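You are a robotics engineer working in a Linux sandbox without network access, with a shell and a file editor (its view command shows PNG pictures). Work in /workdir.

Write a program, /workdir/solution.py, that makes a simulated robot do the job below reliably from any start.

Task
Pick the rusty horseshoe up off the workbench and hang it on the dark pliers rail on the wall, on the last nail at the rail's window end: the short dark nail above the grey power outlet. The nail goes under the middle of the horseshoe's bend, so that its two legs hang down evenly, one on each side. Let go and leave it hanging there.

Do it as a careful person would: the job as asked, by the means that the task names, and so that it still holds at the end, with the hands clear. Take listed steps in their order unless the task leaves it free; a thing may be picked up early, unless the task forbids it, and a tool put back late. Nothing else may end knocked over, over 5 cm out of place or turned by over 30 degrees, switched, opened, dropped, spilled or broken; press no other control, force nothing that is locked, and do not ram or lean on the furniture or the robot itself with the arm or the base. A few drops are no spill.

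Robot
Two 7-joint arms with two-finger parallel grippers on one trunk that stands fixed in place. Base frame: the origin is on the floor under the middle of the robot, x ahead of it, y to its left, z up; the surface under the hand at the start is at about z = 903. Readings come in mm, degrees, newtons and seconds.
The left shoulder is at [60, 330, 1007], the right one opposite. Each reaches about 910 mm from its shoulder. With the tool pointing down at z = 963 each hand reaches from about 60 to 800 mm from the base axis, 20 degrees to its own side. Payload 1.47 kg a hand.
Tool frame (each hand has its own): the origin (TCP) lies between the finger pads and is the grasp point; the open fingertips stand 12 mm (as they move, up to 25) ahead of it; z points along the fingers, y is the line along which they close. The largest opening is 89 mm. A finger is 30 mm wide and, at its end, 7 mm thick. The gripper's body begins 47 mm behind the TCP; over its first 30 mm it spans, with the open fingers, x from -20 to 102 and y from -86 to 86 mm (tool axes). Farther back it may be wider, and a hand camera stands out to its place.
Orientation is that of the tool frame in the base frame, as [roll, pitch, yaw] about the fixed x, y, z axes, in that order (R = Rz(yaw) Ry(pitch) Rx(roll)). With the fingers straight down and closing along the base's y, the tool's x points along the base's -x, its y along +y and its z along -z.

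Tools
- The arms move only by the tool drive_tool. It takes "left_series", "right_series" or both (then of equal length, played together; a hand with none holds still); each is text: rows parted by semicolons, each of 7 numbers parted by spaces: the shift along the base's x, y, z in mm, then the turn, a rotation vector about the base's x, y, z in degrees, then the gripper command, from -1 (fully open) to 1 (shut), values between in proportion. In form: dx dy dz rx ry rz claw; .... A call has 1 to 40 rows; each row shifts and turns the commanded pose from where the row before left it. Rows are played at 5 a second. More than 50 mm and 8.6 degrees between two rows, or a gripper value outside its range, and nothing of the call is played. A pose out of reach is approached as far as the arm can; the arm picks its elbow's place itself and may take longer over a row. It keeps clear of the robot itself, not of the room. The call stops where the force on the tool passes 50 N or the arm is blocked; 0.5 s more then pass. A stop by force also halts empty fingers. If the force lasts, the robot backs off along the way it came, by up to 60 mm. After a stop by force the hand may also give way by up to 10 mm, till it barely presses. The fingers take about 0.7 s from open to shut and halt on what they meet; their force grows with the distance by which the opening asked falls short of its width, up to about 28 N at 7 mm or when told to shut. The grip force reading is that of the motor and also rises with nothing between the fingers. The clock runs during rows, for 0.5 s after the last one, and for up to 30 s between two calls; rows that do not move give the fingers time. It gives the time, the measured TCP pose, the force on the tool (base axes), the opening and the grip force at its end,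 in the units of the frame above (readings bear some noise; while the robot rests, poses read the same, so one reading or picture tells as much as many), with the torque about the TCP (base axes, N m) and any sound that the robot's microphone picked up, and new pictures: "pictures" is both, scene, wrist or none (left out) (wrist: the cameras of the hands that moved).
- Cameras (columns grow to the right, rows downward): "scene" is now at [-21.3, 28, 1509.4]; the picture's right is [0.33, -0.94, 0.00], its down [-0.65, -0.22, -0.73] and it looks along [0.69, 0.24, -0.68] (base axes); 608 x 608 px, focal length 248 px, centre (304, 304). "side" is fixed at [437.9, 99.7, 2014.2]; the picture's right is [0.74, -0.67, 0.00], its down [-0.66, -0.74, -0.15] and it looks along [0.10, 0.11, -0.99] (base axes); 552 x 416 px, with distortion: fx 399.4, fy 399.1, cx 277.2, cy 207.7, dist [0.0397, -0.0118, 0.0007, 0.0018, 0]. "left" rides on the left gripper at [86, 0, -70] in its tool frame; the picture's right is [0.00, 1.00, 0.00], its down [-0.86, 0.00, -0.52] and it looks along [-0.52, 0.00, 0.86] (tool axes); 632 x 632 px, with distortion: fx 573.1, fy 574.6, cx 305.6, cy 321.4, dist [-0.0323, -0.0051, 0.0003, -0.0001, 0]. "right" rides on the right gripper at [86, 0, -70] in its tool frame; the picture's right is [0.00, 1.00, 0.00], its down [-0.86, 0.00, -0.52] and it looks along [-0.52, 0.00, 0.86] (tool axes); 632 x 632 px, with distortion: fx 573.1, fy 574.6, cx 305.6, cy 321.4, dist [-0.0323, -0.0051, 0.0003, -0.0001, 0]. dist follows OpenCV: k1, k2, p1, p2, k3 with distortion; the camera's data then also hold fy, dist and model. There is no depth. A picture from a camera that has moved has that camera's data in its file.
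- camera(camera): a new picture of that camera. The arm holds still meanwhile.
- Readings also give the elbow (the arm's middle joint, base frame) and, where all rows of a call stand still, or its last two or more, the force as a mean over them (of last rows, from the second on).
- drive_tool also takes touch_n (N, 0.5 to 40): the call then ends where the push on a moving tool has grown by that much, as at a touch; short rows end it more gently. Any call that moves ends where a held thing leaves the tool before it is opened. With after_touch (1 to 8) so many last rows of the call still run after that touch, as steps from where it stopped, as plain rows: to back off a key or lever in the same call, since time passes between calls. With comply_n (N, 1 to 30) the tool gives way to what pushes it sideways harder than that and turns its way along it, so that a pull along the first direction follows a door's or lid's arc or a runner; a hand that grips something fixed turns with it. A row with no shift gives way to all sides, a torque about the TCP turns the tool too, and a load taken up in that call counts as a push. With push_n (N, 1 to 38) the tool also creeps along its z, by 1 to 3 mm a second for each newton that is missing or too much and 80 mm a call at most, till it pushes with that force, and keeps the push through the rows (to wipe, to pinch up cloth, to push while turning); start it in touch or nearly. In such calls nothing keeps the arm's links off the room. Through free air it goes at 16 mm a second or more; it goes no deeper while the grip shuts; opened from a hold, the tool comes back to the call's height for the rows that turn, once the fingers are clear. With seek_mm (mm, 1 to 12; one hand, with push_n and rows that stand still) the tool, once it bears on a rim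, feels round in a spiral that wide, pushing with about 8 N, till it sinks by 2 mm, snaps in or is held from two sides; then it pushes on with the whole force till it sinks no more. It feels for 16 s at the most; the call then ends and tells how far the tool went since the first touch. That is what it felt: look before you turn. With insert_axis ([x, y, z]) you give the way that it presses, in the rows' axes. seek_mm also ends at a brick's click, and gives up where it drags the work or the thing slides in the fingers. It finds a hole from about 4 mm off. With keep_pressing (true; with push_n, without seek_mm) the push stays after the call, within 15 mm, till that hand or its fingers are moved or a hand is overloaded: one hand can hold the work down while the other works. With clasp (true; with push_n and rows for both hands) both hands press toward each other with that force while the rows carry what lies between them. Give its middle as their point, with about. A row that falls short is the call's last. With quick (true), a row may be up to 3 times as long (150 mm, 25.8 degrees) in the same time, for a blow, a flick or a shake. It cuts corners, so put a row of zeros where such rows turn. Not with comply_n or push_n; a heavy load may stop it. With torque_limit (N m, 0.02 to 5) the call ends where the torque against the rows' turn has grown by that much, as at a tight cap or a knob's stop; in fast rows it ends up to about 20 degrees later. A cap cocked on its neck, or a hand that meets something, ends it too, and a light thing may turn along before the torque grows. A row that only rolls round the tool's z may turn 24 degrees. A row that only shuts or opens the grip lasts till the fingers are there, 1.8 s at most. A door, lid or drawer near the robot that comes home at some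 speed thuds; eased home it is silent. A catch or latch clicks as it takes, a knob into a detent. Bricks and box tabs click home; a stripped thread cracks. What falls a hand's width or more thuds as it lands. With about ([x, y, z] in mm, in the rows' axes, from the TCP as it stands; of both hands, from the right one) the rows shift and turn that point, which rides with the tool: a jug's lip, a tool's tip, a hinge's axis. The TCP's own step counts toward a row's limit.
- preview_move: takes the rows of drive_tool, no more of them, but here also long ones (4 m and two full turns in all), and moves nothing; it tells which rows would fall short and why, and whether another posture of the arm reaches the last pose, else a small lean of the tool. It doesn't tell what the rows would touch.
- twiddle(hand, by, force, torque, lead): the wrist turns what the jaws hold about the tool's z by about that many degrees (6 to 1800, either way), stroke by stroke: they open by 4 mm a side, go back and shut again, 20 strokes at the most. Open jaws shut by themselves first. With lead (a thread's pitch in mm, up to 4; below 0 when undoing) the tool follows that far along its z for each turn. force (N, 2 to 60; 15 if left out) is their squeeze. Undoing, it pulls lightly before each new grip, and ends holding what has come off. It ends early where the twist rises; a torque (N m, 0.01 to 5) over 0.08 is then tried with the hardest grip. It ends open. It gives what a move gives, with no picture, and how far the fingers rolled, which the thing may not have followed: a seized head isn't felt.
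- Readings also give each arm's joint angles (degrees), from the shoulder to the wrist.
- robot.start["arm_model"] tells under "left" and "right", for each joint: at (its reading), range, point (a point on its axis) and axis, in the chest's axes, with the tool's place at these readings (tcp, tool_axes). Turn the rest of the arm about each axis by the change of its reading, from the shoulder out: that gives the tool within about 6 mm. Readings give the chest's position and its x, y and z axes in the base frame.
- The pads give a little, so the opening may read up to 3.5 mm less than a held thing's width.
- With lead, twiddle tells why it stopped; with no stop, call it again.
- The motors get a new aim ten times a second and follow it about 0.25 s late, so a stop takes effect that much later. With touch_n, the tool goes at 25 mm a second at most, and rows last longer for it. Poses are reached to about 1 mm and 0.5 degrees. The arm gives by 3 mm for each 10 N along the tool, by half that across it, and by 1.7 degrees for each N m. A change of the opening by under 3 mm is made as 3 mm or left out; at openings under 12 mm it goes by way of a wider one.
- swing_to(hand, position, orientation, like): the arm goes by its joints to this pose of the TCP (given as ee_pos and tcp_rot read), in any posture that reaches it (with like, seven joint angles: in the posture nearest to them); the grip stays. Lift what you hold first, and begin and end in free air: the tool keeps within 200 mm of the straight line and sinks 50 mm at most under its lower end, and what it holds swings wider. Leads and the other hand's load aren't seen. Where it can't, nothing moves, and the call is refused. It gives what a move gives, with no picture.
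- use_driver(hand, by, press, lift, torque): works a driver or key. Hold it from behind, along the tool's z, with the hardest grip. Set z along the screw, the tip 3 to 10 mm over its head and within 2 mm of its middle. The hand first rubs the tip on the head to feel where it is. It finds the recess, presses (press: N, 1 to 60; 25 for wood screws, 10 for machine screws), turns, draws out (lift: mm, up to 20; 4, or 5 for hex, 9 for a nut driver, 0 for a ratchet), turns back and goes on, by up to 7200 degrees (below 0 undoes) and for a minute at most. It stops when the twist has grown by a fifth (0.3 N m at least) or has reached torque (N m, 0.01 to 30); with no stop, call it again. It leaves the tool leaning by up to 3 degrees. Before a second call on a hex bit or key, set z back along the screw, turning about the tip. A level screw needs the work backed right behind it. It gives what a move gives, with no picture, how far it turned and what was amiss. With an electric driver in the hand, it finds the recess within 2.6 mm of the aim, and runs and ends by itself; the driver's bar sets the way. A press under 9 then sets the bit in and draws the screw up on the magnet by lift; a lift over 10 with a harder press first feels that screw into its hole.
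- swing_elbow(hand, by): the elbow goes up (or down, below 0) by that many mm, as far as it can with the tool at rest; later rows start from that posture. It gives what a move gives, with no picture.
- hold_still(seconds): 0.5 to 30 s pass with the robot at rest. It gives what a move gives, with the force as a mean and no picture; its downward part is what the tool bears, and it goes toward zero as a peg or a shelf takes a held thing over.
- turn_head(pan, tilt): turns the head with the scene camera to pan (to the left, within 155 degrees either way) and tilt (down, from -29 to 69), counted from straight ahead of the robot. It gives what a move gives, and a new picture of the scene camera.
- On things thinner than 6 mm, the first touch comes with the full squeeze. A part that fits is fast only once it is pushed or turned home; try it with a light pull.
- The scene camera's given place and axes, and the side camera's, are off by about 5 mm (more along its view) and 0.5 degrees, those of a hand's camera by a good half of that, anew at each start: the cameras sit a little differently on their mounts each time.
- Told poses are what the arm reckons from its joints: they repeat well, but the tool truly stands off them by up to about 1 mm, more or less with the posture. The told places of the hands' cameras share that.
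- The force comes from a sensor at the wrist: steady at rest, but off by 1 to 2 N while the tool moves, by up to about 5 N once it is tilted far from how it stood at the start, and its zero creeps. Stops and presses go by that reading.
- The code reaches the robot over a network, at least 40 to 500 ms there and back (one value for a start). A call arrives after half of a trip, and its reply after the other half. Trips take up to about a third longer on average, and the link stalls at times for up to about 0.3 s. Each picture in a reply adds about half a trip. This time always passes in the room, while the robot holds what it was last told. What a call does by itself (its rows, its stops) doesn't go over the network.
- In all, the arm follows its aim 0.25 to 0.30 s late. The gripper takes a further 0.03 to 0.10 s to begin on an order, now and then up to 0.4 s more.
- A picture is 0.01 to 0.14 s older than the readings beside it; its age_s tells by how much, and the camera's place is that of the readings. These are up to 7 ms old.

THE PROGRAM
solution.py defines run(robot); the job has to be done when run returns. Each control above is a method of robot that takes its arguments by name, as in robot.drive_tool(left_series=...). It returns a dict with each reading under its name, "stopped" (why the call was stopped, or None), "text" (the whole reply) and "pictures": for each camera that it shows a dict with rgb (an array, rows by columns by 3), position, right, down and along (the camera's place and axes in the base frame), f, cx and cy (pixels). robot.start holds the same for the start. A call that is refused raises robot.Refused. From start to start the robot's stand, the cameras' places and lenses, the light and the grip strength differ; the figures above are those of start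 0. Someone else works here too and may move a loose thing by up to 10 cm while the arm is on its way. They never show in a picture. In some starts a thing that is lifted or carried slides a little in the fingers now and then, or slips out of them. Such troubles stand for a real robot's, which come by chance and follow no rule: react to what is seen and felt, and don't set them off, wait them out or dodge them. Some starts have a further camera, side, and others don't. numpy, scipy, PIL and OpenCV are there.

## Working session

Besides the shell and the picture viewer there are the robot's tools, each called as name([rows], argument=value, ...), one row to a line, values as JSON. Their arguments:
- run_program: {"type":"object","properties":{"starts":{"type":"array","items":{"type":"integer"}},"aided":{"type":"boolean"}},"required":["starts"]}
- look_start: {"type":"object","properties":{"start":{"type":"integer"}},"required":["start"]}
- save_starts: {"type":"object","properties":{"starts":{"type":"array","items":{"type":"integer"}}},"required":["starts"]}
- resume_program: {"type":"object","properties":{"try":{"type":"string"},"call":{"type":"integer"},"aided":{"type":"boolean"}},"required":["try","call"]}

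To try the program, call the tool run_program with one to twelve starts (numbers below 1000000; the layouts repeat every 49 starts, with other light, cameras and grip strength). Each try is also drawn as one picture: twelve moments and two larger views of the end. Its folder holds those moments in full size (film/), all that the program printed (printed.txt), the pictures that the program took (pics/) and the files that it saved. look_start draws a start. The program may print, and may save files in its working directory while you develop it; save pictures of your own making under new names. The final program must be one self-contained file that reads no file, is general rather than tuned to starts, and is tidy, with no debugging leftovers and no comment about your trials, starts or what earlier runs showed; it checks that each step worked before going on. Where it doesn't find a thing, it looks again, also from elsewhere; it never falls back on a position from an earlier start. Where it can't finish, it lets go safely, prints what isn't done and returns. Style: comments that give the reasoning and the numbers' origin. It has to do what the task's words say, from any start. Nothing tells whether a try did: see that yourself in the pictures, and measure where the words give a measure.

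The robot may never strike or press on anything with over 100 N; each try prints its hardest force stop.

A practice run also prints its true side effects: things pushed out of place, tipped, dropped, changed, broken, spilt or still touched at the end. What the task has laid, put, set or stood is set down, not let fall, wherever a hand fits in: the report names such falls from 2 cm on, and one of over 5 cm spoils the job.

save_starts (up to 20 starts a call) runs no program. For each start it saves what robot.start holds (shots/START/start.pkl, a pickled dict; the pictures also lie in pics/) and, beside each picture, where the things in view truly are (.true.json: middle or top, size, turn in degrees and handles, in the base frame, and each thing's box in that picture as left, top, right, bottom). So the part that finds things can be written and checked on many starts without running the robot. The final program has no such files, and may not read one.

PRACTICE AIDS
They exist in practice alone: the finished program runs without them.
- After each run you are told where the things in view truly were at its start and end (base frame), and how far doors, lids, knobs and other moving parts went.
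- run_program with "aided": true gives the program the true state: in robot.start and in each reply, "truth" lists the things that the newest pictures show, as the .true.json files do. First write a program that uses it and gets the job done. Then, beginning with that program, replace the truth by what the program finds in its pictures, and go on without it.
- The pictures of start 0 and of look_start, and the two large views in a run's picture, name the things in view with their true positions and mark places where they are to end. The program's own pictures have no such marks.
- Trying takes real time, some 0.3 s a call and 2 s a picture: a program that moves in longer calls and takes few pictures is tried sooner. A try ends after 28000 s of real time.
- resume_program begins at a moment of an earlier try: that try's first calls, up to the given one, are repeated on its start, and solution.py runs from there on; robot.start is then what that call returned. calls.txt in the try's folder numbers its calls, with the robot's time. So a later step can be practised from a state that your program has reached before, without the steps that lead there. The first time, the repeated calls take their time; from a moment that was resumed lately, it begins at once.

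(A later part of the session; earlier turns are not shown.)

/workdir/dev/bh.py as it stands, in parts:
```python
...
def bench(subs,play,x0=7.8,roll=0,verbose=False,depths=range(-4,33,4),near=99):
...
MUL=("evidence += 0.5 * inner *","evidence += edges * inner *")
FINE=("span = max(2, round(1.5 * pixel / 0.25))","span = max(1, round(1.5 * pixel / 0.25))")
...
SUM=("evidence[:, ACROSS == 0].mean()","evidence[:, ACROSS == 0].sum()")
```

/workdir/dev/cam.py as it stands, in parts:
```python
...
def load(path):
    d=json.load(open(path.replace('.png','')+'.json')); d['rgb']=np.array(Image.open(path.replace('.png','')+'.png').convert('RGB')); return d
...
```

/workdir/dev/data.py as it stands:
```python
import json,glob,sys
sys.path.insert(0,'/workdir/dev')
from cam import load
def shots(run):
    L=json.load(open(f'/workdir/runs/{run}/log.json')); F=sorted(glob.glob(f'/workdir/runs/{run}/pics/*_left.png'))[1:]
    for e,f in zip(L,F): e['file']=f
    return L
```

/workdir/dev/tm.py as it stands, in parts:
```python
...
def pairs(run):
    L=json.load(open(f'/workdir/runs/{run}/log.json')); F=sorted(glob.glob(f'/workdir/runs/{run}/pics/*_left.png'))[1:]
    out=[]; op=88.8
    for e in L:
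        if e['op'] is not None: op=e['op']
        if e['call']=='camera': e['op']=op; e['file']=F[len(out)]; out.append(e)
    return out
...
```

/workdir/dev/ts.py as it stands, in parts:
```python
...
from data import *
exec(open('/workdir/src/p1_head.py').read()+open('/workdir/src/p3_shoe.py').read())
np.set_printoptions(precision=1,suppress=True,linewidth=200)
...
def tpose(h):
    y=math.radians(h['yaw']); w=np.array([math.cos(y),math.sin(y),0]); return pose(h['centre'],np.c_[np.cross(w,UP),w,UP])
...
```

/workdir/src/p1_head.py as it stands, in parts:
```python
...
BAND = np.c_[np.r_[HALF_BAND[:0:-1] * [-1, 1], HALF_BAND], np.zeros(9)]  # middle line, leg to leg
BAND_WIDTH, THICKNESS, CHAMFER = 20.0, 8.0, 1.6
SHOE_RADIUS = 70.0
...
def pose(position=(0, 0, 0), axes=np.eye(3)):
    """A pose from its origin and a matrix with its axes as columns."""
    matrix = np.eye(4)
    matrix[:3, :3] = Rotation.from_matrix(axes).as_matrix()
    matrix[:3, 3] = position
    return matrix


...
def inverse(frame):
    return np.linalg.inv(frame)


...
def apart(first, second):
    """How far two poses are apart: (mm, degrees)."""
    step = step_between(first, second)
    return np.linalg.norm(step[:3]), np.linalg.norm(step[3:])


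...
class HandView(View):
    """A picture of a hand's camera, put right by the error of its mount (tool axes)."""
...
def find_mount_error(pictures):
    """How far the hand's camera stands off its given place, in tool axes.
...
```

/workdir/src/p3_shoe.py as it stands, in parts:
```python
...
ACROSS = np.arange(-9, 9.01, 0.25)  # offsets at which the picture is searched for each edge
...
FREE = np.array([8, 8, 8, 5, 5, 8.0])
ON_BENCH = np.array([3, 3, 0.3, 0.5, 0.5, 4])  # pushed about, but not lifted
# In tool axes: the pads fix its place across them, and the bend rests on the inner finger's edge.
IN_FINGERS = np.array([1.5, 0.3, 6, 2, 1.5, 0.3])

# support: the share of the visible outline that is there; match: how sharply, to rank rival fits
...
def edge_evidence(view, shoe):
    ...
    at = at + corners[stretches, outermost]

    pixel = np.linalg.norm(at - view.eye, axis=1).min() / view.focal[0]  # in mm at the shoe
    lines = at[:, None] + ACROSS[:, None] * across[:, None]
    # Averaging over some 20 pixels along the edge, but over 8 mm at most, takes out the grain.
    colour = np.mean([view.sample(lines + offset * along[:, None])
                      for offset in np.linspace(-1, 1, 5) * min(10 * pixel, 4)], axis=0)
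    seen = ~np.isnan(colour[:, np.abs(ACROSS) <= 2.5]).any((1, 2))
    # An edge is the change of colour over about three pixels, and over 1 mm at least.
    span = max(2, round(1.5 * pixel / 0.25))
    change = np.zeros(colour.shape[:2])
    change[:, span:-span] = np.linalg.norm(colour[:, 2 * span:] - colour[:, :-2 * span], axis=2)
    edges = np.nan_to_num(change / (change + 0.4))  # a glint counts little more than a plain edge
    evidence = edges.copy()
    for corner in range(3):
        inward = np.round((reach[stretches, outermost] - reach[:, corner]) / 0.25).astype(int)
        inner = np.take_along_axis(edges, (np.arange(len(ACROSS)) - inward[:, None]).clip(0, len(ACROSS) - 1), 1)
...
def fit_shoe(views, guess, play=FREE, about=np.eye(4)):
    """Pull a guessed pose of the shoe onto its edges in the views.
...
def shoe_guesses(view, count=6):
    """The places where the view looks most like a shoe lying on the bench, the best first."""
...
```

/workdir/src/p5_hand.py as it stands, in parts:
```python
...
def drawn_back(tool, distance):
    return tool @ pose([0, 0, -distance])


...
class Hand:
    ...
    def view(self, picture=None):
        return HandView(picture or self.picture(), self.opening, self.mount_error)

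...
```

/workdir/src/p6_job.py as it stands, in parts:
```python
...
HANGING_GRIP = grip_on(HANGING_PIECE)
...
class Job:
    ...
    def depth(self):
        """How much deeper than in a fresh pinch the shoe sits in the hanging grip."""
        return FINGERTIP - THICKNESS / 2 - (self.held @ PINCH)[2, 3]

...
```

```bash
cd /workdir && cat src/p5_hand.py; cat dev/bh.py; cat dev/mk.py
```

```text
# ---------------------------------------------------------------------------------------------
# Moving

FAST, SLOW, GENTLE = 200.0, 50.0, 15.0  # mm/s: in free air, near things, and into a touch
CARRYING_Z = BENCH_Z + 135  # here a level shoe in the fingers passes over the jars
FREE_AIR_Z = BENCH_Z + 260  # here the whole hand is over the ball, the tallest thing about
TOUCH = 4.0  # N: twice what the force reading is off while the tool moves


def moved(frame, shift):
    return pose(shift) @ frame


def drawn_back(tool, distance):
    return tool @ pose([0, 0, -distance])


def outward(position):
    """The level direction from the left shoulder to a place."""
    return unit((position - SHOULDER) * [1, 1, 0])


def within_reach(position, least, most, height):
    """A place at this height, shifted along the way from the shoulder till its distance is in a range."""
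    reach = np.clip(math.dist(position[:2], SHOULDER[:2]), least, most)
    return np.r_[(SHOULDER + reach * outward(position))[:2], height]


def arm_coordinates(tool):
    """Position, elevation of the tool's z, and its twist, which is about the last joint's angle."""
    right = np.cross(outward(tool[:3, 3]), UP)
    elevation = math.atan2(tool[2, 2], tool[:3, 2] @ outward(tool[:3, 3]))
    return np.r_[tool[:3, 3], np.degrees([elevation, -math.atan2(tool[:3, 0] @ right, tool[:3, 1] @ right)])]


def arm_pose(coordinates):
    """The pose with these arm coordinates whose z lies in the upright plane through the shoulder."""
    position, (elevation, twist) = coordinates[:3], coordinates[3:]
    level = pose(position, np.c_[UP, np.cross(outward(position), UP), outward(position)])
    return level @ turned([0, elevation, 0]) @ turned([0, 0, -twist])


def route(start, end, bow=(0, 0, 0)):
    """Poses that lead to `end` the way round that the last joint allows, bowed aside if asked.

    On the way the tool points within the arm's plane, so the wrist straightens without flipping over.
    """
    first, last = arm_coordinates(start), arm_coordinates(end)
    return [arm_pose(first + share * (last - first) + math.sin(math.pi * share) * np.r_[bow, 0, 0])
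            for share in np.arange(1, 5) / 5] + [end]


def eased(corners, speed):
    """Poses for the rows of a path, which starts and ends softly so as not to jolt what is held."""
    steps = [step_between(*leg) for leg in zip(corners, corners[1:])]
    # Rows come five a second. A degree counts as 5 mm, so FAST keeps within a row's 50 mm and 8.6 degrees.
    rows = np.cumsum([0] + [max(np.linalg.norm(step[:3]), 5 * np.linalg.norm(step[3:]), 0.01) * 5 / speed
                            for step in steps])
    count = math.ceil(rows[-1]) + 2
    pace = np.minimum(np.arange(1, count + 1), np.arange(count, 0, -1)).clip(max=3)
    progress = np.interp(pace.cumsum() / pace.sum() * rows[-1], rows, np.arange(len(corners)))
    legs = progress.astype(int).clip(max=len(steps) - 1)
    return corners[:1] + [stepped(corners[leg], steps[leg] * (done - leg)) for leg, done in zip(legs, progress)]


class Hand:
    """One arm with its gripper and camera."""

    def __init__(self, robot, side):
        self.robot, self.side = robot, side
        self.mount_error = np.zeros(3)
        self.claw = -1.0
        self._read(robot.start)
        self.aim = self.pose  # rows count from the pose last asked for, not from the measured one

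    def _read(self, reply):
        axes = Rotation.from_euler("xyz", reply[f"{self.side}_tcp_rot"], degrees=True).as_matrix()
        self.pose = pose(reply[f"{self.side}_ee_pos"], axes)
        self.opening = reply[f"{self.side}_opening"]
        self.joints = reply[f"{self.side}_joint angles"]

    def _series(self, poses):
        rows = (np.r_[step_between(*leg), self.claw] for leg in zip(poses, poses[1:]))
        return {f"{self.side}_series": "; ".join(" ".join(f"{value:.3f}" for value in row) for row in rows)}

    def _is_at(self, target):
        shift, turn = apart(self.pose, target)
        return shift < 5 and turn < 3

    def _arrived(self, reply, target):
        self._read(reply)
        arrived = not reply["stopped"] and self._is_at(target)
        self.aim = target if arrived else self.pose  # the robot too goes on from where it stopped
        return arrived

    def move(self, *targets, speed=FAST, guarded=False):
        """Go through the poses. A guarded move ends at a touch, and tells whether it got through."""
        path = eased([self.aim, *targets], speed)
        for first in range(0, len(path) - 1, 40):
            part = path[first:first + 41]
            reply = self.robot.drive_tool(**self._series(part), **({"touch_n": TOUCH} if guarded else {}))
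            if not self._arrived(reply, part[-1]):
                if not reply["stopped"]:
                    raise OutOfReach("a pose was out of reach")
                if not guarded:
                    raise Setback(reply["stopped"])
                return False
        return True

    def travel(self, target):
        """Take the empty hand to a pose through free air, ending with the elbow up and the wrist not flipped.

        The arm's errors change with its posture, so all looking and hanging is done in this one.
        """
        with contextlib.suppress(OutOfReach):  # from an awkward posture only a swing gets there
            self.move(*route(self.aim, target))
        angles = Rotation.from_matrix(target[:3, :3]).as_euler("xyz", degrees=True)
        elevation, twist = arm_coordinates(target)[3:]
        for _ in range(2):
            if self._is_at(target) and abs(self.joints[2]) < 35 and abs(self.joints[4]) < 90:
                return
            reply = self.robot.swing_to(hand=self.side, position=target[:3, 3].tolist(), orientation=angles.tolist(),
                                        like=[0, 0, 0, 120, 0, -30 - elevation, twist])
            if not self._arrived(reply, target):
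                raise Setback(reply["stopped"] or "a pose was out of reach")

    def reaches(self, *targets):
        return "fall short" not in self.robot.preview_move(**self._series([self.aim, *targets]))["text"]

    def open_to(self, opening):
        self.claw = 1 - 2 * min(opening, FULL_OPENING) / FULL_OPENING
        self._arrived(self.robot.drive_tool(**self._series([self.aim] * 4)), self.aim)

    def picture(self):
        return self.robot.camera(camera=self.side)["pictures"][self.side]

    def view(self, picture=None):
        return HandView(picture or self.picture(), self.opening, self.mount_error)

    def pictures_from(self, targets):
        pictures = []
        for target in targets:
            self.move(target)
            pictures.append(self.picture())
        return pictures

    def views_from(self, targets):
        return [self.view(picture) for picture in self.pictures_from(targets)]
__name__='x'
exec(open('/workdir/dev/common.py').read())
import pickle,inspect
from multiprocessing import Pool
D=pickle.load(open('/workdir/dev/holds.pkl','rb'))
SRC=open('/workdir/src/p3_shoe.py').read()
V=[HandView(load(d['file']),d['op'],d['m']) for d in D]
def bench(subs,play,x0=7.8,roll=0,verbose=False,depths=range(-4,33,4),near=99):
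    s=SRC
    for a,b in subs:
        assert a in s,a; s=s.replace(a,b)
    exec(s,globals())
    E=[];S=[]
    for d,v in zip(D,V):
        G=[v.tool@pose([x0-8.3,0,-k])@inverse(HANGING_GRIP)@PINCH@turned([0,0,roll])@inverse(PINCH) for k in depths if abs(21.5-k-d["T"][2])<near]
        f=max((fit_shoe([v],g,np.array(play),PINCH) for g in G),key=lambda f:f.match); H=inverse(v.tool)@f.pose
        E.append(H[:3,3]-d['T']); S.append(f.support)
        if verbose and (abs(E[-1][2])>2 or f.support<0.9): print('  ',d['run'],d['n'],d['T'],'err',E[-1],'rot',Rotation.from_matrix((H@HANGING_GRIP)[:3,:3]).as_rotvec(degrees=True),round(f.support,2))
    E=np.array(E); print('mean',E.mean(0),'sd',E.std(0),'maxz %.1f'%abs(E[:,2]).max(),'n>2:',(abs(E[:,2])>2).sum(),'min support %.2f'%min(S),flush=True)
MUL=("evidence += 0.5 * inner *","evidence += edges * inner *")
FINE=("span = max(2, round(1.5 * pixel / 0.25))","span = max(1, round(1.5 * pixel / 0.25))")
NARROW=("(ACROSS / max(window, 1.0))","(ACROSS / max(window, 0.6))")
SUM=("evidence[:, ACROSS == 0].mean()","evidence[:, ACROSS == 0].sum()")
__name__='x'
exec(open('/workdir/dev/tm.py').read())
import pickle,os
D=pickle.load(open('/workdir/dev/holds.pkl','rb')) if os.path.exists('/workdir/dev/holds.pkl') else []
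for run in sys.argv[1:]:
    if any(d['run']==run for d in D): continue
    P=pairs(run); N=[e for e in P if e['where'].startswith('locate_nail')][-5:]
    m=find_mount_error([load(e['file']) for e in N])
    for e in P:
        if e['where'].startswith(('ch<','check','measure_hold')) and e['h']:
            v=HandView(load(e['file']),e['op'],m); T=apply(inverse(v.tool),e['h']['centre'])
            D.append(dict(run=run,n=e['n'],file=e['file'],op=e['op'],m=m,T=T,low=v.tool[2,3]<1150))
pickle.dump(D,open('/workdir/dev/holds.pkl','wb')); print(len(D))
```

```bash
cd /workdir && cat src/p6_job.py
```

```text
# ---------------------------------------------------------------------------------------------
# Grips

STRADDLE = BAND_WIDTH + 16.0  # the opening that passes the band with 8 mm to spare on each side


def grip_on(piece, way=1, lean=0):
    """The tool pose, in the shoe's frame, that pinches a piece with the tips level with its back face.

    A leaning tool reaches farther; it pinches with the pads' corner on the side away from the camera.
    """
    along = way * PIECE_WAYS[piece]
    tips = pose(PIECE_MIDDLES[piece] - UP * THICKNESS / 2, np.c_[along, np.cross(-UP, along), -UP])
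    return tips @ turned([0, lean, 0]) @ pose([-PAD_EDGES[0, 0, 0] if lean else 0, 0, -FINGERTIP])


def rolled(tool, angle):
    """The pose that leans sideways, about the fingertips."""
    return tool @ pose([0, 0, FINGERTIP]) @ turned([angle, 0, 0]) @ pose([0, 0, -FINGERTIP])


# The upright piece on the left. Fingers there pass under the rail, however deep the shoe sits in them.
HANGING_PIECE = 1
HANGING_GRIP = grip_on(HANGING_PIECE)
PINCH = HANGING_GRIP @ pose([0, 0, FINGERTIP - THICKNESS / 2])  # the middle of that piece, with the tool's axes
# Any of these will do to shift the shoe to a better place; the best balanced come first.
SHIFTING_GRIPS = [grip_on(piece, way, lean) for lean in (0, 30, 45) for piece, way in (
    (3, 1), (3, -1), (4, 1), (4, -1), (2, 1), (2, -1), (5, 1), (5, -1), (1, 1), (6, -1))]


def obstructed(tool, points):
    """Whether the gripper would meet some of the points on its way along its z to this pose."""
    x, y, z = apply(inverse(tool), points).T
    ends = (abs(x) < 17) & (abs(y) < STRADDLE / 2 + 9) & (z < FINGERTIP)
    knuckles = (abs(x) < 22) & (abs(y) < STRADDLE / 2 + 35) & (z < FINGERTIP - 17)
    body = (x > -45) & (x < 112) & (abs(y) < 94) & (z < -39)  # as described, with 8 mm to spare
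    return np.count_nonzero(ends | knuckles | body) > 15  # a few may be false matches


def off_the_shoe(points, shoe):
    """The points that aren't on the shoe's band."""
    middle_line = np.linspace(BAND[:-1], BAND[1:], 8).reshape(-1, 3)
    gaps = (apply(inverse(shoe), points)[:, None] - middle_line) * [1, 1, 0.8]
    return points[np.linalg.norm(gaps, axis=2).min(1, initial=np.inf) > BAND_WIDTH / 2 + 6]


def room_around(places, points):
    """For each place, the level distance to the tenth nearest point, which discounts false matches."""
    return spatial.cKDTree(points[:, :2]).query(np.asarray(places)[:, :2], [10])[0][:, 0]


# ---------------------------------------------------------------------------------------------
# The job

def close_ups(frame, eyes):
    """Level tool poses with the camera at these places of a wall frame, looking down and to the left."""
    return [frame @ pose(eye, grip_on(2)[:3, :3]) @ pose(-CAMERA_AT) for eye in eyes]


def locate_nail(hand):
    """A wall frame at the head of the last nail, at that end of the rail which is over the outlet."""
    for y in hand.pose[1, 3] + np.array([0, -150, 150, -300, 300]):
        # The camera lies on its side, so that the rail runs between the fingers and not behind them.
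        places = [aimed_camera([430, y, z], [1430, y, z - 150], [0, 1, 0]) for z in (1330, 1220)]
        hand.travel(places[0])
        overview = [hand.picture()] + hand.pictures_from(places[1:])
        views = [hand.view(picture) for picture in overview]
        for wall in rail_ends(find_bolts(views)):
            outlet = outlet_under(views, wall)
            if outlet is None or abs(outlet) > 70:
                continue
            wall = wall @ pose([outlet, 0, 0])
            # From above and from the window's side the head stands out against plain wood.
            places = close_ups(wall, [(20, 60, 172), (57, 95, 162), (97, 60, 157)])
            in_front = moved(places[0], 150 * wall[:3, 2])
            hand.travel(in_front)
            close = hand.pictures_from(places)
            hand.move(in_front)
            hand.mount_error = find_mount_error(overview + close)
            head = find_nail_head([hand.view(picture) for picture in close], wall)
            if head is not None:
                return wall @ pose(head)
    raise GiveUp("the nail over the outlet wasn't found")


def over_bench(spot):
    """The tool pose that looks at a spot of the bench from 370 mm up, which shows 400 mm square."""
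    return aimed_camera(within_reach(spot, 330, 560, BENCH_Z + 370), [spot[0], spot[1], BENCH_Z], -outward(spot))


def seen_again(views, shoe):
    shoe = best_fit(views, [shoe])
    if shoe is None:
        raise Setback("the shoe is no longer where it was")
    return shoe


class Job:
    """The shoe's way from the bench to the nail, and what is known about it so far."""

    # The head stands 22 mm out from the rail's bolts. With the shoe's middle 8 mm behind it, its front
    # face is well past the head and its back is still clear of the lamp beside the nail.
    BEHIND_HEAD = 8.0
    RAISE = 13.0  # held this much higher, the bend clears the head by 10 mm and the fingers stay under the rail
    # How far the tool points above level. At the nail more would lean the shoe against the lamp.
    CARRYING_PITCH, HANGING_PITCH = 7.0, 3.0

    def __init__(self, hand, nail):
        self.hand, self.nail = hand, nail
        self.grip = None  # the grip that the shoe was last taken in
        self.held = None  # the shoe's pose in the tool frame, while it is in the fingers
        self.last_place = None  # where the shoe was last seen or felt
        self.first_place = None  # where it was first seen
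        self.lay_at = None  # its pose when it was last taken from the bench
        self.clutter = None  # points on the things round that place
        self.blocked = []  # tool poses at which the fingers didn't get round the band
        self.among_things = False  # whether the hand has left the free air over the bench

    def attempt(self):
        """Go on from wherever the shoe is. True once it is seen to hang well."""
        self.withdraw()
        if self.last_place is not None and apply(inverse(self.nail), self.last_place)[2] < 80:
            shoe = self.look_at_nail()
            if shoe is not None:
                if self.hangs_well(shoe):
                    return True
                print("The horseshoe hangs askew; setting it right.")
                self.take_from_nail(shoe)
                self.hang()
                return False
            self.withdraw()
        shoe, points = self.search_bench()
        grip = self.choose_grip(shoe, points)
        self.take_from_bench(shoe, grip)
        if grip is HANGING_GRIP:  # in any other grip it is put in a better place as the hand withdraws
            self.stand_up()
            self.carry_to_nail()
            self.hang()
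        return False

    # Finding and taking the shoe

    def search_bench(self):
        """The shoe's pose, and points on the things round it."""
        hand = self.hand
        spots = [apply(self.nail, [across, 0, out]) for out in (500, 290, 80) for across in (0, 250, -250)]
        if self.last_place is not None:
            spots = sorted(spots + [self.last_place], key=lambda spot: math.dist(spot[:2], self.last_place[:2]))
        for spot in spots:
            hand.travel(over_bench(spot))
            view = hand.view()
            shoe = best_fit([view], shoe_guesses(view))
            if shoe is None:
                continue
            # Three views in an L give its tilt, and the depth of edges that run any way.
            corner = over_bench(shoe[:3, 3] + 60 * outward(shoe[:3, 3]))
            right, down = 55 * CAMERA_AXES[:2]
            views = hand.views_from([corner @ pose(-right), corner, corner @ pose(down)])
            shoe = best_fit(views, [shoe] + shoe_guesses(views[1]))
            if shoe is None:
                continue
            points = np.r_[edge_points(views[1], views[0]), edge_points(views[1], views[2])]
            points = off_the_shoe(points[points[:, 2] > BENCH_Z + 12], shoe)  # lower ones may be mere marks
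            self.last_place = shoe[:3, 3]
            if self.first_place is None:
                self.first_place, self.clutter = shoe[:3, 3], points
            return shoe, points
        raise GiveUp("the horseshoe wasn't found within reach")

    def choose_grip(self, shoe, points):
        """The grip for hanging if there is room and reach for it, else one to shift the shoe with."""
        # A plain wall shows no edges. Take it to stand out as far as the outlet, 40 mm behind the head.
        heights = np.arange(BENCH_Z + 60 - self.nail[2, 3], 0, 5)
        points = np.r_[points, plane_grid(self.nail, np.arange(-500, 500, 5), heights, -40).reshape(-1, 3)]
        for grip in [HANGING_GRIP] + SHIFTING_GRIPS:
            tool = shoe @ grip
            if (all(max(apart(tool, other)) > 10 for other in self.blocked)
                    and not obstructed(tool, points) and self.can_work_at(tool)):
                return grip
        raise GiveUp("the horseshoe lies where the fingers can't get at it")

    def can_work_at(self, tool):
        """Whether the arm gets down to a pose on the bench and up again, with a little to spare."""
        return abs(arm_coordinates(tool)[4]) < 165 and self.hand.reaches(
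            *route(self.hand.aim, drawn_back(tool, 110)), moved(tool, 10 * outward(tool[:3, 3])), moved(tool, 40 * UP))

    def take_from_bench(self, shoe, grip):
        """Come down in stages, each with a look in case the shoe has been moved, and pinch it."""
        hand = self.hand
        self.among_things = True
        hand.move(*route(hand.aim, drawn_back(shoe @ grip, 110)))
        far = hand.view()
        shoe = seen_again([far], shoe)
        hand.open_to(STRADDLE)
        hand.move(drawn_back(shoe @ grip, 40))
        near = hand.view()
        self.lay_at = seen_again([far, near], seen_again([near], shoe))
        self.close_on(self.lay_at, grip)

    def close_on(self, shoe, grip):
        """Feel forward till the tips meet the bench or are just past the band, and pinch it."""
        hand, tool = self.hand, shoe @ grip
        hand.move(drawn_back(tool, -3), speed=GENTLE, guarded=True)
        if apply(inverse(tool), hand.pose[:3, 3])[2] > -3:
            hand.open_to(0)
            pinched = best_fit([hand.view()], [shoe], ON_BENCH) if self.pads_on_band() else None
            if pinched is not None:
                self.grip, self.held = grip, inverse(hand.pose) @ pinched
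                return
        self.blocked.append(tool)
        raise Setback("the fingers didn't get round the band")

    def pads_on_band(self):
        return abs(self.hand.opening - BAND_WIDTH) < 2

    def depth(self):
        """How much deeper than in a fresh pinch the shoe sits in the hanging grip."""
        return FINGERTIP - THICKNESS / 2 - (self.held @ PINCH)[2, 3]

    def measure_hold(self):
        """See anew how the shoe sits in the hanging grip. True if it is safely between the pads."""
        shoe = None
        if self.pads_on_band():
            view = self.hand.view()
            # It may have slid anywhere along the pads, 37 mm long; a fit draws in from about 4 mm.
            guesses = [drawn_back(view.tool, depth - self.depth()) @ self.held for depth in range(-4, 33, 4)]
            shoe = best_fit([view], guesses, IN_FINGERS, PINCH)
        if shoe is None:  # if it is there at all, it has slid in behind the pads, against the gripper's body
            self.held = pose([0, 0, -FINGERTIP - 47]) @ inverse(HANGING_GRIP)
            return False
        self.held = inverse(view.tool) @ shoe
        # At 3 mm out, the tips hold only half of the flat between the band's chamfers.
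        return -3 < self.depth() < 32 and -self.held[2, 2] > math.cos(math.radians(8))

    # Hanging it

    def stand_up(self):
        """Tip the shoe upright, low over its own place.

        Lying flat, it is held only by friction on 4 mm of its sides. Upright, under a tool that
        points a little upward, its band lies on the inner finger and its weight keeps it there.
        """
        hand = self.hand
        lifted = moved(hand.aim, 35 * UP)
        # Nearer than 385 mm the elbow would fold shut; lower, the wrist would hang among the things.
        place = within_reach(lifted[:3, 3], 385, 520, BENCH_Z + 235)
        upright = arm_pose(np.r_[place, self.CARRYING_PITCH, arm_coordinates(lifted)[4]])
        hand.move(lifted, *route(lifted, upright, bow=30 * UP))  # the bow lets the legs swing under
        if not self.measure_hold():
            raise Setback("the shoe has slid too far in the fingers to be carried")

    def holding_at(self, above, out, pitch=HANGING_PITCH):
        """The tool pose that holds the shoe this far above and in front of its place on the nail.

        The shoe is upright, or leans as much as it takes for the tool to point up by `pitch`. Its
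        right side is turned 2 degrees off the wall, which gives the lamp back what the lean takes.
        """
        seat = self.nail @ pose([0, above, out - self.BEHIND_HEAD]) @ turned([0, -2, 0])
        tool = pose(-SEAT) @ inverse(self.held)
        lean = max(pitch - math.degrees(math.asin(tool[1, 2])), 0)
        return seat @ turned([lean, 0, 0]) @ tool

    def off_nail(self):
        """How far the held shoe is to the right of, above and in front of its place on the nail."""
        return apply(inverse(self.nail) @ self.hand.pose @ self.held, SEAT) + [0, 0, self.BEHIND_HEAD]

    def carry_to_nail(self):
        hand = self.hand
        on_the_way = arm_coordinates(self.holding_at(self.RAISE, 190, self.CARRYING_PITCH))
        hand.move(*route(hand.aim, arm_pose(on_the_way), bow=20 * UP),
                  self.holding_at(self.RAISE, 35 + self.depth(), self.CARRYING_PITCH))

    def hang(self):
        """Pass the bend over the nail's head and lower it.

        Let go only when the shoe is felt to bear on something, and seen to be at the nail's very place.
        """
        hand = self.hand
        for _ in range(4):
            if not self.measure_hold():
                break
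            way_in = [self.holding_at(self.RAISE, out) for out in (np.clip(self.off_nail()[2], 0, 20), 0)]
            if not hand.move(*way_in, speed=GENTLE, guarded=True):
                hand.move(drawn_back(hand.aim, 1.5))  # so that it doesn't rub on the way down
            raised = hand.aim
            touched = not hand.move(moved(raised, -(self.RAISE + 8) * UP), speed=GENTLE, guarded=True)
            if touched and self.measure_hold() and self.at_nail():
                self.let_go(moved(hand.aim, -6 * UP))  # the band rested on the inner finger, which sinks away
                return
            hand.move(raised, speed=GENTLE)
        hand.move(drawn_back(hand.aim, 30), speed=GENTLE, guarded=True)
        raise Setback("the shoe wasn't felt and seen to rest on the nail")

    def at_nail(self):
        across, above, out = self.off_nail()
        return abs(across) < 4 and abs(above) < 6 and out < 3

    def look_at_nail(self):
        """The shoe's pose if it is on the nail, by whatever part of its band."""
        places = close_ups(self.nail, [(40, 45, 170), (95, 70, 160)])
        self.hand.travel(moved(places[0], 150 * self.nail[:3, 2]))
        self.among_things = True
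        seated = self.nail @ pose(-SEAT - [0, 0, self.BEHIND_HEAD])
        guesses = [seated @ turned(angle * UP) for angle in range(-72, 73, 12)]
        return best_fit(self.hand.views_from(places), guesses)

    def hangs_well(self, shoe):
        shoe = inverse(self.nail) @ shoe
        across, above, out = apply(shoe, SEAT)
        # A nail 3 mm off the middle turns the shoe by 4.5 degrees, and its legs' ends differ by 6 mm.
        uneven = math.degrees(math.atan2(shoe[0, 1], shoe[1, 1]))
        return abs(across) < 3 and abs(uneven) < 4.5 and abs(above) < 6 and out < -THICKNESS / 2

    def take_from_nail(self, shoe):
        self.hand.open_to(STRADDLE)
        self.hand.move(drawn_back(shoe @ HANGING_GRIP, 40), speed=SLOW)
        self.close_on(shoe, HANGING_GRIP)

    # Letting go and getting clear

    def let_go(self, free):
        """Open the fingers, move them to a pose where they no longer touch the shoe, and draw them out."""
        hand = self.hand
        self.last_place, self.held = (hand.pose @ self.held)[:3, 3], None
        hand.open_to(STRADDLE - 2)
        hand.move(free, drawn_back(free, 75), speed=SLOW)

    def lay_down(self):
        """Lay the held shoe on the bench.

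        Where it has slid up the fingers, their tips would keep it off the bench. The tool then leans
        till the shoe's far side, 120 mm off, comes down with them.
        """
        hand = self.hand
        hand.move(self.cleared(CARRYING_Z))
        depth = self.depth() if self.grip is HANGING_GRIP else 0
        lean = math.atan2(1.3 * depth, 120) if depth > 8 else 0  # with a third more for the shoe's own slant
        # The lower finger needs room to open.
        grip = moved(rolled(self.grip, math.degrees(lean)), (STRADDLE / 2 + 13) * math.sin(lean) * UP)
        tool = self.good_place(grip) @ grip
        hand.move(*route(hand.aim, moved(tool, 110 * UP)))
        hand.move(moved(tool, (25 + 120 * math.sin(lean)) * UP), speed=SLOW)
        hand.move(moved(tool, -4 * UP), speed=GENTLE, guarded=True)
        self.let_go(rolled(hand.aim, -math.degrees(lean)))

    def good_place(self, grip):
        """A clear place near the shoe's first, to lay it in this grip and then take it for hanging."""
        # Only spots farther from the robot are sure to be on the bench.
        spots = plane_grid(pose(self.first_place), np.arange(0, 81, 20), np.arange(-60, 61, 20)).reshape(-1, 3)
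        room = room_around(spots, self.clutter).clip(max=SHOE_RADIUS + 30)
        for x, y, _ in spots[np.argsort(-room, kind="stable")]:
            places = [pose([x, y, BENCH_Z + THICKNESS / 2]) @ turned(angle * UP) for angle in range(0, 360, 20)]
            for place in sorted(places, key=lambda place: abs(arm_coordinates(place @ grip)[4])):
                laying, taking = place @ grip, place @ HANGING_GRIP
                if (abs(arm_coordinates(taking)[4]) < 150 and not obstructed(taking, self.clutter)
                        and not obstructed(laying, self.clutter) and self.can_work_at(laying)):
                    return place
        return self.lay_at  # back where it was taken from

    def cleared(self, height):
        """The present aim, taken up to a height and drawn in from the wall without a turn."""
        position = self.hand.aim[:3, 3]
        return pose(within_reach(position, 330, 500, max(height, position[2])), self.hand.aim[:3, :3])

    def withdraw(self):
        """Bring the hand back to the free air, open. A shoe that it still holds is laid on the bench first."""
        hand = self.hand
        if not self.among_things:
            return
        if self.held is not None:
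            hand.open_to(0)  # after a loss the fingers need a moment to tell
            self.last_place = (hand.pose @ self.held)[:3, 3]
            if hand.opening > 3:
                self.lay_down()
            self.held = None
        if hand.claw == 1 and hand.opening > 3:  # shut on something that isn't the band
            hand.open_to(hand.opening + 12)
        with contextlib.suppress(OutOfReach):  # as far as the arm gets is far enough
            hand.move(drawn_back(hand.aim, 30), speed=SLOW)
            hand.move(self.cleared(FREE_AIR_Z))
        hand.open_to(FULL_OPENING)
        self.among_things = False


def run(robot):
    job = None
    try:
        idle = Hand(robot, "right")  # it waits before its own shoulder, out of the left arm's way
        idle.move(pose([300, -280, idle.pose[2, 3]], idle.pose[:3, :3]))
        hand = Hand(robot, "left")
        job = Job(hand, locate_nail(hand))
        for _ in range(25):
            try:
                if job.attempt():
                    print("The horseshoe hangs evenly on the nail.")
                    break
            except (Setback, robot.Refused) as setback:
                print(f"Setback: {setback}.")
        else:
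            raise GiveUp("too many setbacks")
    except (GiveUp, Setback, robot.Refused) as reason:
        print(f"Not done: the horseshoe isn't seen to hang evenly on the nail: {reason}.")
    if job is not None:
        try:
            job.withdraw()
        except (Setback, robot.Refused) as reason:
            print(f"The hand couldn't get clear: {reason}.")
```

```bash
cd /workdir && cat dev/common.py dev/tm.py dev/trace.py dev/log.py; ls runs | tail -30
```

```text
import sys,time,glob; sys.path.insert(0,'/workdir/dev')
from data import *
from PIL import Image
exec(''.join(open(f).read() for f in sorted(glob.glob('/workdir/src/p*.py'))))
np.set_printoptions(precision=1,suppress=True,linewidth=200)
def rel(A,B): return step_between(A,B).round(1)
def tpose(h):
    y=math.radians(h['yaw']); w=np.array([math.cos(y),math.sin(y),0]); return pose(h['centre'],np.c_[np.cross(w,UP),w,UP])
def hv(e,m=np.zeros(3)): return HandView(load(e['file']),e['open'],m)
def draw(v,rgb,shoe,col=(0,255,0)):
    im=np.ascontiguousarray((255*(rgb/255.)**0.7).astype(np.uint8))
    for p in v.project(edge_evidence(v,shoe)[0]): cv2.circle(im,tuple(p.round().astype(int).tolist()),2,col,-1)
    im[v.fingers>0]//=2
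    return im
exec(open('/workdir/dev/common.py').read())
import json
def pairs(run):
    L=json.load(open(f'/workdir/runs/{run}/log.json')); F=sorted(glob.glob(f'/workdir/runs/{run}/pics/*_left.png'))[1:]
    out=[]; op=88.8
    for e in L:
        if e['op'] is not None: op=e['op']
        if e['call']=='camera': e['op']=op; e['file']=F[len(out)]; out.append(e)
    return out
if __name__=='__main__':
  for run in sys.argv[1:]:
    P=pairs(run); N=[e for e in P if e['where'].startswith('locate_nail')][-5:]
    m=find_mount_error([load(e['file']) for e in N]); print(run,'mount',m, 'from close only',find_mount_error([load(e['file']) for e in N[2:]]),'bench',find_mount_error([load(e['file']) for e in P if e['where'].startswith('search')][:4]))
    for e in [e for e in P if e['where'].startswith(('search','take_from_bench','close_on'))][:7]:
        v=HandView(load(e['file']),e['op'],m); T=tpose(e['h'])
        f=fit_shoe([v],fit_shoe([v],T).pose); d=f.pose[:3,3]-T[:3,3]
        print('   ',e['where'][:16],round(f.support,2),'err',d,'in tool',d@v.tool[:3,:3],'dist',round(np.linalg.norm(v.eye-T[:3,3])))


class _Traced:
    def __init__(s, r): s._r = r; s.Refused = r.Refused; s.start = r.start; s.n = 0; s.L=[]
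    def __getattr__(s, name):
        f = getattr(s._r, name)
        def g(**k):
            import sys, json
            s.n += 1
            fr = sys._getframe(1); names = []
            while fr: 
                if fr.f_code.co_name not in ('move','run','attempt','_inner','<module>','open_to','picture','view','pictures_from','views_from','<genexpr>','<listcomp>'): names.append(fr.f_code.co_name)
                if fr.f_code.co_name in ('attempt','run'): break
                fr = fr.f_back
            r = f(**k)
            e = dict(n=s.n, call=name, where='<'.join(names[:2]), t=r.get('time_s'), p=r.get('left_ee_pos'), rot=r.get('left_tcp_rot'), F=r.get('left_wrist_force'), op=r.get('left_opening'), q=r.get('left_joint angles'), stopped=r.get('stopped'),
                     h=next((t for t in r.get('truth') or [] if t['name'] == 'horseshoe'), None))
            if name=='camera': e['cam']=[float(x) for x in r['pictures'][k['camera']]['position']]
            s.L.append(e); json.dump(s.L, open('log.json', 'w'))
            return r
        return g
_inner = run
def run(robot):
    np.set_printoptions(precision=1, suppress=True, linewidth=200)
    mh = Job.measure_hold
    def check(self):
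        ok = mh(self); h = T.L[-1]['h'] if T.L and T.L[-1]['call'] == 'camera' else None
        err = self.held[:3, 3] - apply(inverse(self.hand.pose), h['centre']) if h else ''
        print(f'   [{T.n}] hold {"ok" if ok else "BAD"} op {self.hand.opening} d {self.depth():.1f} t {math.degrees(math.acos(min(1,-self.held[2,2]))):.0f}', self.off_nail() if self.off_nail()[2] < 25 else '', 'err', err)
        return ok
    Job.measure_hold = check
    ln = locate_nail
    def locate(hand):
        n = ln(hand); print(f'   [{T.n}] nail', n[:3, 3], 'q', np.round(hand.joints)); return n
    globals()['locate_nail'] = locate
    hw = Job.hangs_well
    def hangs(self, shoe):
        s = inverse(self.nail) @ shoe; print(f'   [{T.n}] hangs', apply(s, SEAT), round(math.degrees(math.atan2(s[0, 1], s[1, 1])), 1)); return hw(self, shoe)
    Job.hangs_well = hangs
    cg = Job.choose_grip
    def choose(self, shoe, points):
        print(f'   [{T.n}] shoe at', shoe[:3, 3], 'yaw', round(math.degrees(math.atan2(shoe[1, 1], shoe[0, 1]))), 'tilt', round(math.degrees(math.acos(min(1,shoe[2, 2])))), end=' ')
        g = cg(self, shoe, points); print('grip', 'hang' if g is HANGING_GRIP else [x is g for x in SHIFTING_GRIPS].index(True)); return g
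    Job.choose_grip = choose
    T = _Traced(robot)
    _inner(T)
import json,sys,numpy as np
from scipy.spatial.transform import Rotation as R
np.set_printoptions(precision=1,suppress=True,linewidth=220)
L=json.load(open(f'/workdir/runs/{sys.argv[1]}/log.json')); a=int(sys.argv[2]) if len(sys.argv)>2 else 0; b=int(sys.argv[3]) if len(sys.argv)>3 else 9999
for e in L:
    if not a<=e['n']<=b or e['call']=='preview_move': continue
    if e['p'] is not None: p=np.array(e['p']); M=R.from_euler('xyz',e['rot'],degrees=True).as_matrix()
    if e['call']=='camera':
        h=e['h']
        if h: print(e['n'],'   see',np.array(h['centre']),'in tool',(np.array(h['centre'])-p)@M,'tilt',h.get('tilt'),'yaw',h.get('yaw'))
    else: print(e['n'],e['where'],e['t'],p,'el %.1f'%np.degrees(np.arcsin(M[2,2])),'F',e['F'],'op',e['op'],(e['stopped'] or '')[:60])
016_start2
016_start3
016_start4
016_start5
016_start7
017_start0
017_start2
017_start4
017_start5
017_start7
018_start5
019_start0
019_start2
019_start3
019_start4
019_start7
019_start8
020_start2
021_start7
022_start7
023_start3
024_start7
025_start7
026_start7
027_start13
027_start14
027_start15
027_start16
027_start3
027_start5
```

```bash
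cd /workdir && cat > /tmp/b1.py <<'EOF'
exec(open('/workdir/dev/bh.py').read())
print(len(D))
import time
for ch in (1.6,2.0,2.4):
    CHAMFER=ch
    t=time.time()
    print(ch,end=' ')
    bench([MUL,FINE,SUM],[2,0.4,1,1,1.5,1.5],depths=np.arange(-6,33,1.5),near=8)
    print(time.time()-t)
EOF
python3 /tmp/b1.py
```

```text
56
1.6 mean [0.2 0.1 1.2] sd [1.1 0.8 0.8] maxz 3.3 n>2: 9 min support 0.87
25.21638250350952
2.0 mean [ 1.  -0.  -0.3] sd [1.  0.8 0.6] maxz 1.9 n>2: 0 min support 0.91
24.676268815994263
2.4 mean [ 1.4 -0.1 -1.3] sd [1.3 0.8 1.3] maxz 3.3 n>2: 17 min support 0.91
23.79891014099121
```

```bash
cd /workdir && cat > /tmp/b1.py <<'EOF'
exec(open('/workdir/dev/bh.py').read())
import time
CHAMFER=float(sys.argv[1])
t=time.time()
bench([MUL,FINE,SUM],[2,0.4,1,1,1.5,1.5],depths=np.arange(-6,33,1.5),near=99,verbose=True)
print(CHAMFER,time.time()-t)
EOF
python3 /tmp/b1.py 1.9 & python3 /tmp/b1.py 2.0; wait
```

```text
mean [ 1.  -0.  -0.3] sd [1.  0.8 0.6] maxz 1.9 n>2: 0 min support 0.91
2.0 63.02694511413574
mean [ 0.9  0.  -0. ] sd [1.  0.8 0.7] maxz 1.8 n>2: 0 min support 0.91
1.9 63.20549774169922
```

```bash
cd /workdir && cat > /tmp/b1.py <<'EOF'
exec(open('/workdir/dev/bh.py').read())
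import time
CHAMFER=1.9
if sys.argv[1]=='a':
    T=np.array([d['T'] for d in D]); print(T.min(0),T.max(0),T.mean(0),T.std(0)); print(np.sort(T[:,2])); print(np.sort(T[:,0])); print(inverse(HANGING_GRIP))
    bench([MUL,FINE,SUM],[2,0.4,1,1,1.5,1.5],x0=8.3,depths=np.arange(-6,33,1.5),near=99,verbose=True)
else:
    bench([MUL,FINE,SUM],[2,0.4,1,1,1.5,1.5],x0=8.3,depths=np.arange(-6,33,2),near=99,verbose=True)
EOF
python3 /tmp/b1.py a & python3 /tmp/b1.py b; wait
```

```text
   019_start2 37 [ 9.7 56.3 21.1] err [-1.6 -0.9  2.4] rot [-0.2 -1.1  0.7] 1.0
   027_start14 39 [ 7.9 54.3 21.1] err [-0.7  1.   2.2] rot [ 0.2 -0.6  1. ] 0.96
   027_start15 35 [ 7.6 55.4 20.7] err [0.1 0.2 2.1] rot [ 0.  -1.1  0.3] 1.0
mean [0.9 0.  0. ] sd [1.1 0.8 0.8] maxz 2.4 n>2: 3 min support 0.95
[  4.6  53.6 -10.3] [10.  57.  26.7] [ 7.3 55.3 16.8] [1.3 0.7 9.4]
[-10.3 -10.2  -7.9  -7.7  -2.2  -1.7   4.6   4.9   8.3   8.9  12.2  12.6  16.7  16.8  16.8  17.3  17.3  17.7  18.3  18.5  18.6  19.6  19.6  20.2  20.4  20.5  20.5  20.6  20.7  20.7  20.8  21.1  21.1
  21.1  21.1  21.2  21.4  21.5  21.5  21.5  21.6  21.6  21.7  21.8  21.9  22.3  22.7  22.7  22.8  22.8  25.2  25.5  25.7  26.   26.   26.7]
[ 4.6  5.   5.   5.2  5.2  5.4  5.6  6.   6.   6.   6.2  6.2  6.3  6.3  6.3  6.4  6.6  6.6  6.8  6.9  6.9  7.1  7.1  7.2  7.2  7.3  7.4  7.4  7.4  7.5  7.5  7.6  7.7  7.8  7.8  7.9  7.9  7.9  7.9
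  8.   8.   8.1  8.1  8.1  8.2  8.2  8.3  8.3  8.4  8.5  8.7  9.3  9.6  9.6  9.7 10. ]
[[-0.   1.   0.   9.8]
 [ 1.   0.   0.  55.2]
 [-0.  -0.  -1.  21.5]
 [ 0.   0.   0.   1. ]]
mean [ 0.9  0.  -0. ] sd [0.9 0.8 0.7] maxz 1.8 n>2: 0 min support 0.91
```

```bash
cd /workdir && cp -r src dev/src_v3 && python3 - <<'EOF'
import re
def sub(f,a,b):
    s=open(f).read(); assert a in s,(f,a); open(f,'w').write(s.replace(a,b))
sub('src/p1_head.py','20.0, 8.0, 1.6','20.0, 8.0, 1.9')
sub('src/p3_shoe.py','evidence += 0.5 * inner *','evidence += edges * inner *')
sub('src/p3_shoe.py','span = max(2, round(1.5 * pixel / 0.25))','span = max(1, round(1.5 * pixel / 0.25))')
sub('src/p3_shoe.py','over about three pixels, and over 1 mm at least.','over about three pixels.')
sub('src/p3_shoe.py','evidence[:, ACROSS == 0].mean()','evidence[:, ACROSS == 0].sum()')
sub('src/p3_shoe.py','''# In tool axes: the pads fix its place across them, and the bend rests on the inner finger's edge.
IN_FINGERS = np.array([1.5, 0.3, 6, 2, 1.5, 0.3])''','''# In tool axes: the pads fix its place across them, and the bend rests on the inner finger's edge.
# Its depth along the fingers is not fitted but searched for, in steps.
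IN_FINGERS = np.array([2, 0.4, 1, 1, 1.5, 1.5])''')
sub('src/p6_job.py','''            # It may have slid anywhere along the pads, 37 mm long; a fit draws in from about 4 mm.
            guesses = [drawn_back(view.tool, depth - self.depth()) @ self.held for depth in range(-4, 33, 4)]
''','''            # It may have slid anywhere along the pads. The steps are finer than the chamfers' lines
            # are apart, or the fit could settle on the wrong one.
            guesses = [drawn_back(view.tool, depth) @ inverse(HANGING_GRIP) for depth in np.arange(-6, 33, 1.5)]
''')
EOF
cat dev/data.py; cat dev/ts.py | head -40; ls shots | head -40
```

```text
import json,glob,sys
sys.path.insert(0,'/workdir/dev')
from cam import load
def shots(run):
    L=json.load(open(f'/workdir/runs/{run}/log.json')); F=sorted(glob.glob(f'/workdir/runs/{run}/pics/*_left.png'))[1:]
    for e,f in zip(L,F): e['file']=f
    return L
import sys,time; sys.path.insert(0,'/workdir/dev')
from data import *
exec(open('/workdir/src/p1_head.py').read()+open('/workdir/src/p3_shoe.py').read())
np.set_printoptions(precision=1,suppress=True,linewidth=200)
def rel(A,B):
    s=step_between(A,B); return np.r_[s[:3],s[3:]].round(1)
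def tpose(h):
    y=math.radians(h['yaw']); w=np.array([math.cos(y),math.sin(y),0]); return pose(h['centre'],np.c_[np.cross(w,UP),w,UP])
if __name__=='__main__':
  for s in range(1,13):
    L={e['tag']:e for e in shots(f'006_start{s}')}; V={k:View(load(L[k]['file']),L[k]['open']) for k in ('high','mid','low','down')}
    T=tpose(L['high']['h']); t=time.time()
    G=shoe_guesses(V['high']); t1=time.time(); F=[fit_shoe([V['high']],g) for g in G]; t2=time.time()
    b=max(F,key=lambda f:f.support); f2=fit_shoe([V['high'],V['mid']],b.pose); f3=fit_shoe([V['high'],V['mid'],V['low']],b.pose);f4=fit_shoe([V['low']],f2.pose)
    print(s,[round(float(f.support),2) for f in F],rel(T,b.pose),rel(T,f2.pose),round(f2.support,2),rel(T,f3.pose),rel(T,f4.pose),round(f4.support,2),round(t1-t,2),round(t2-t1,2))
0
1
10
11
12
13
14
15
16
17
18
19
2
20
21
22
23
24
25
26
27
28
29
3
4
5
6
7
8
9
```

```bash
cd /workdir && cat > dev/reg.py <<'EOF'
__name__='x'
import sys
SRCDIR=sys.argv[1]
exec(open('/workdir/dev/tm.py').read())
exec(''.join(open(f).read() for f in sorted(glob.glob(SRCDIR+'/p*.py'))))
import collections,os
R=collections.defaultdict(list)
for run in sys.argv[2:]:
    P=pairs(run); N=[e for e in P if e['where'].startswith('locate_nail')][-5:]
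    m=find_mount_error([load(e['file']) for e in N])
    for i,e in enumerate(P):
        w=e['where'].split('<')[0]
        if w not in('search_bench','take_from_bench','close_on') : continue
        v=HandView(load(e['file']),e['op'],m)
        if w=='search_bench':
            F=[fit_shoe([v],g) for g in shoe_guesses(v)]
            if not F: print(run,e['n'],'no guess',e['h']); continue
            f=max(F,key=lambda f:f.match)
            if not e['h']:
                print(run,e['n'],'no shoe in view; best support',round(f.support,2)); continue
            T=tpose(e['h'])
            false=[x.support for x in F if apart(x.pose,T)[0]>15]
            R['false'].append([max(false,default=0),0,0,0])
        else:
            if not e['h']: continue
            T=tpose(e['h']); f=fit_shoe([v],T,ON_BENCH if w=='close_on' else FREE)
        d=f.pose[:3,3]-T[:3,3]
        R[w].append([f.support,*d])
        if f.support<0.88 or np.linalg.norm(d)>6: print(run,e['n'],w,round(f.support,2),d,e['h'].get('tilt'))
np.set_printoptions(precision=2)
for k,a in R.items():
    a=np.array(a); print(k,len(a),'mean',a.mean(0),'sd',a.std(0),'min',a[:,0].min().round(2),'max',a[:,0].max().round(2))
EOF
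RUNS="019_start0 019_start2 019_start4 019_start8 027_start13 027_start14 027_start15 027_start16 027_start3 027_start5"
python3 dev/reg.py dev/src_v3 $RUNS > /tmp/o1 2>&1 & python3 dev/reg.py src $RUNS > /tmp/o2 2>&1; wait; cat /tmp/o1; echo; cat /tmp/o2
```

```text
019_start2 20 search_bench 0.98 [ 0.6 -0.8 -6.5] 0
027_start15 22 search_bench 0.98 [ 1.4 -2.1 -5.7] 0
false 88 mean [0.8 0.  0.  0. ] sd [0.04 0.   0.   0.  ] min 0.75 max 0.9
search_bench 88 mean [ 1.    1.04 -0.61  1.66] sd [0.01 0.94 1.47 2.19] min 0.96 max 1.0
take_from_bench 44 mean [ 1.    1.26 -0.7   0.73] sd [0.01 0.78 1.15 0.61] min 0.97 max 1.0
close_on 22 mean [ 1.    1.16 -0.87  0.01] sd [0.   0.76 0.86 0.04] min 1.0 max 1.0

false 88 mean [0.81 0.   0.   0.  ] sd [0.05 0.   0.   0.  ] min 0.75 max 0.98
search_bench 88 mean [ 0.99  1.03 -0.5   1.8 ] sd [0.01 1.03 1.47 1.34] min 0.96 max 1.0
take_from_bench 44 mean [ 1.    1.24 -0.64  0.46] sd [0.   0.8  1.11 0.66] min 0.97 max 1.0
close_on 22 mean [ 1.    1.18 -0.83  0.02] sd [0.   0.75 0.85 0.03] min 1.0 max 1.0
```

```bash
cd /workdir && cat src/p*.py dev/trace.py > solution.py && python3 -c "import ast;ast.parse(open('solution.py').read())"
```

```text
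(no output)
```

run_program(starts=[17], aided=true)

```text
start 17: the program ran to its end; ended at 109 s after 53 calls; force stops 0; side effects: none; picture: runs/028_start17/film.png
truly, at the start (base frame, mm): horseshoe middle [365.0, 148.0, 907.0], turned -90.0 degrees; pincers nail top [884.0, 200.0, 1215.0], turned -90.0 degrees; rivet box middle [344.0, -17.0, 922.0], turned -94.0 degrees; jar lid middle [558.0, -141.0, 999.0], turned -90.0 degrees; rubber glove middle [382.0, 350.0, 915.0]; flashlight button middle [534.0, 55.0, 953.0], slid to -0.0 (shut 0.0, open 3.0); jar middle [558.0, -141.0, 953.0], turned -90.0 degrees; flashlight middle [526.0, 22.0, 927.0], turned -104.0 degrees; jar lid middle [638.0, -66.0, 974.0], turned -90.0 degrees
truly, at the end (base frame, mm): horseshoe middle [882.0, 200.0, 1171.0], turned 133.0 degrees; pincers nail top [884.0, 200.0, 1215.0], turned -90.0 degrees; flashlight middle [526.0, 22.0, 927.0], turned -104.0 degrees; rubber glove middle [602.0, 379.0, 916.0]; rubber glove middle [382.0, 350.0, 915.0]; jar lid middle [638.0, -66.0, 974.0], turned -90.0 degrees; combination pliers middle [890.0, 357.0, 1175.0], turned 77.0 degrees; work lamp middle [912.0, 115.0, 1209.0], turned -90.0 degrees; wooden dowel middle [688.0, 396.0, 909.0], turned -94.0 degrees; purple pliers jaw middle [890.0, 377.0, 1170.0], turned to 0.0 degrees (shut 0.0, open 28.0); jar middle [638.0, -66.0, 940.0], turned -90.0 degrees; jar lid middle [558.0, -141.0, 999.0], turned -90.0 degrees; soccer ball middle [825.0, 411.0, 1001.0], turned -70.0 degrees; rivet box middle [344.0, -17.0, 922.0], turned -94.0 degrees; slip-joint pliers middle [890.0, 442.0, 1173.0], turned 77.0 degrees; started nail middle [556.0, -400.0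, 969.0], slid to 0.0 (shut 0.0, open 22.0)
truly, parts that move: flashlight button slides from 0 (shut) to 3 (open) mm: -0 at the start, -0 to -0 on the way, -0 at the end; purple pliers jaw turns from 0 (shut) to 28 (open) degrees: 0 at the start, 0 to 0 on the way, 0 at the end; third grey pliers jaw turns from 0 (shut) to 28 (open) degrees: 0 at the start, 0 to 0 on the way, 0 at the end; second red pliers jaw turns from 0 (shut) to 28 (open) degrees: 0.2 at the start, 0.2 to 0.2 on the way, 0.2 at the end; started nail slides from 0 (shut) to 22 (open) mm: 0 at the start, 0 to 0 on the way, 0 at the end
   [16] nail [ 873.1  200.9 1214. ] q [ 31.  -1. -12. 132.  28. -45. -51.]
   [24] shoe at [365.5 147.7 907.8] yaw -90 tilt 1 grip hang
   [35] hold ok op 20.1 d 0.5 t 1  err [ 1.  -0.2 -0.3]
   [37] hold ok op 20.1 d 3.8 t 2  err [ 1.3 -1.4 -0.8]
   [40] hold ok op 20.1 d 3.2 t 2 [-2.3  1.6 -0.3] err [ 0.7 -0.8  0. ]
   [50] hangs [ 0.7  0.6 -8. ] 0.0
The horseshoe hangs evenly on the nail.
```

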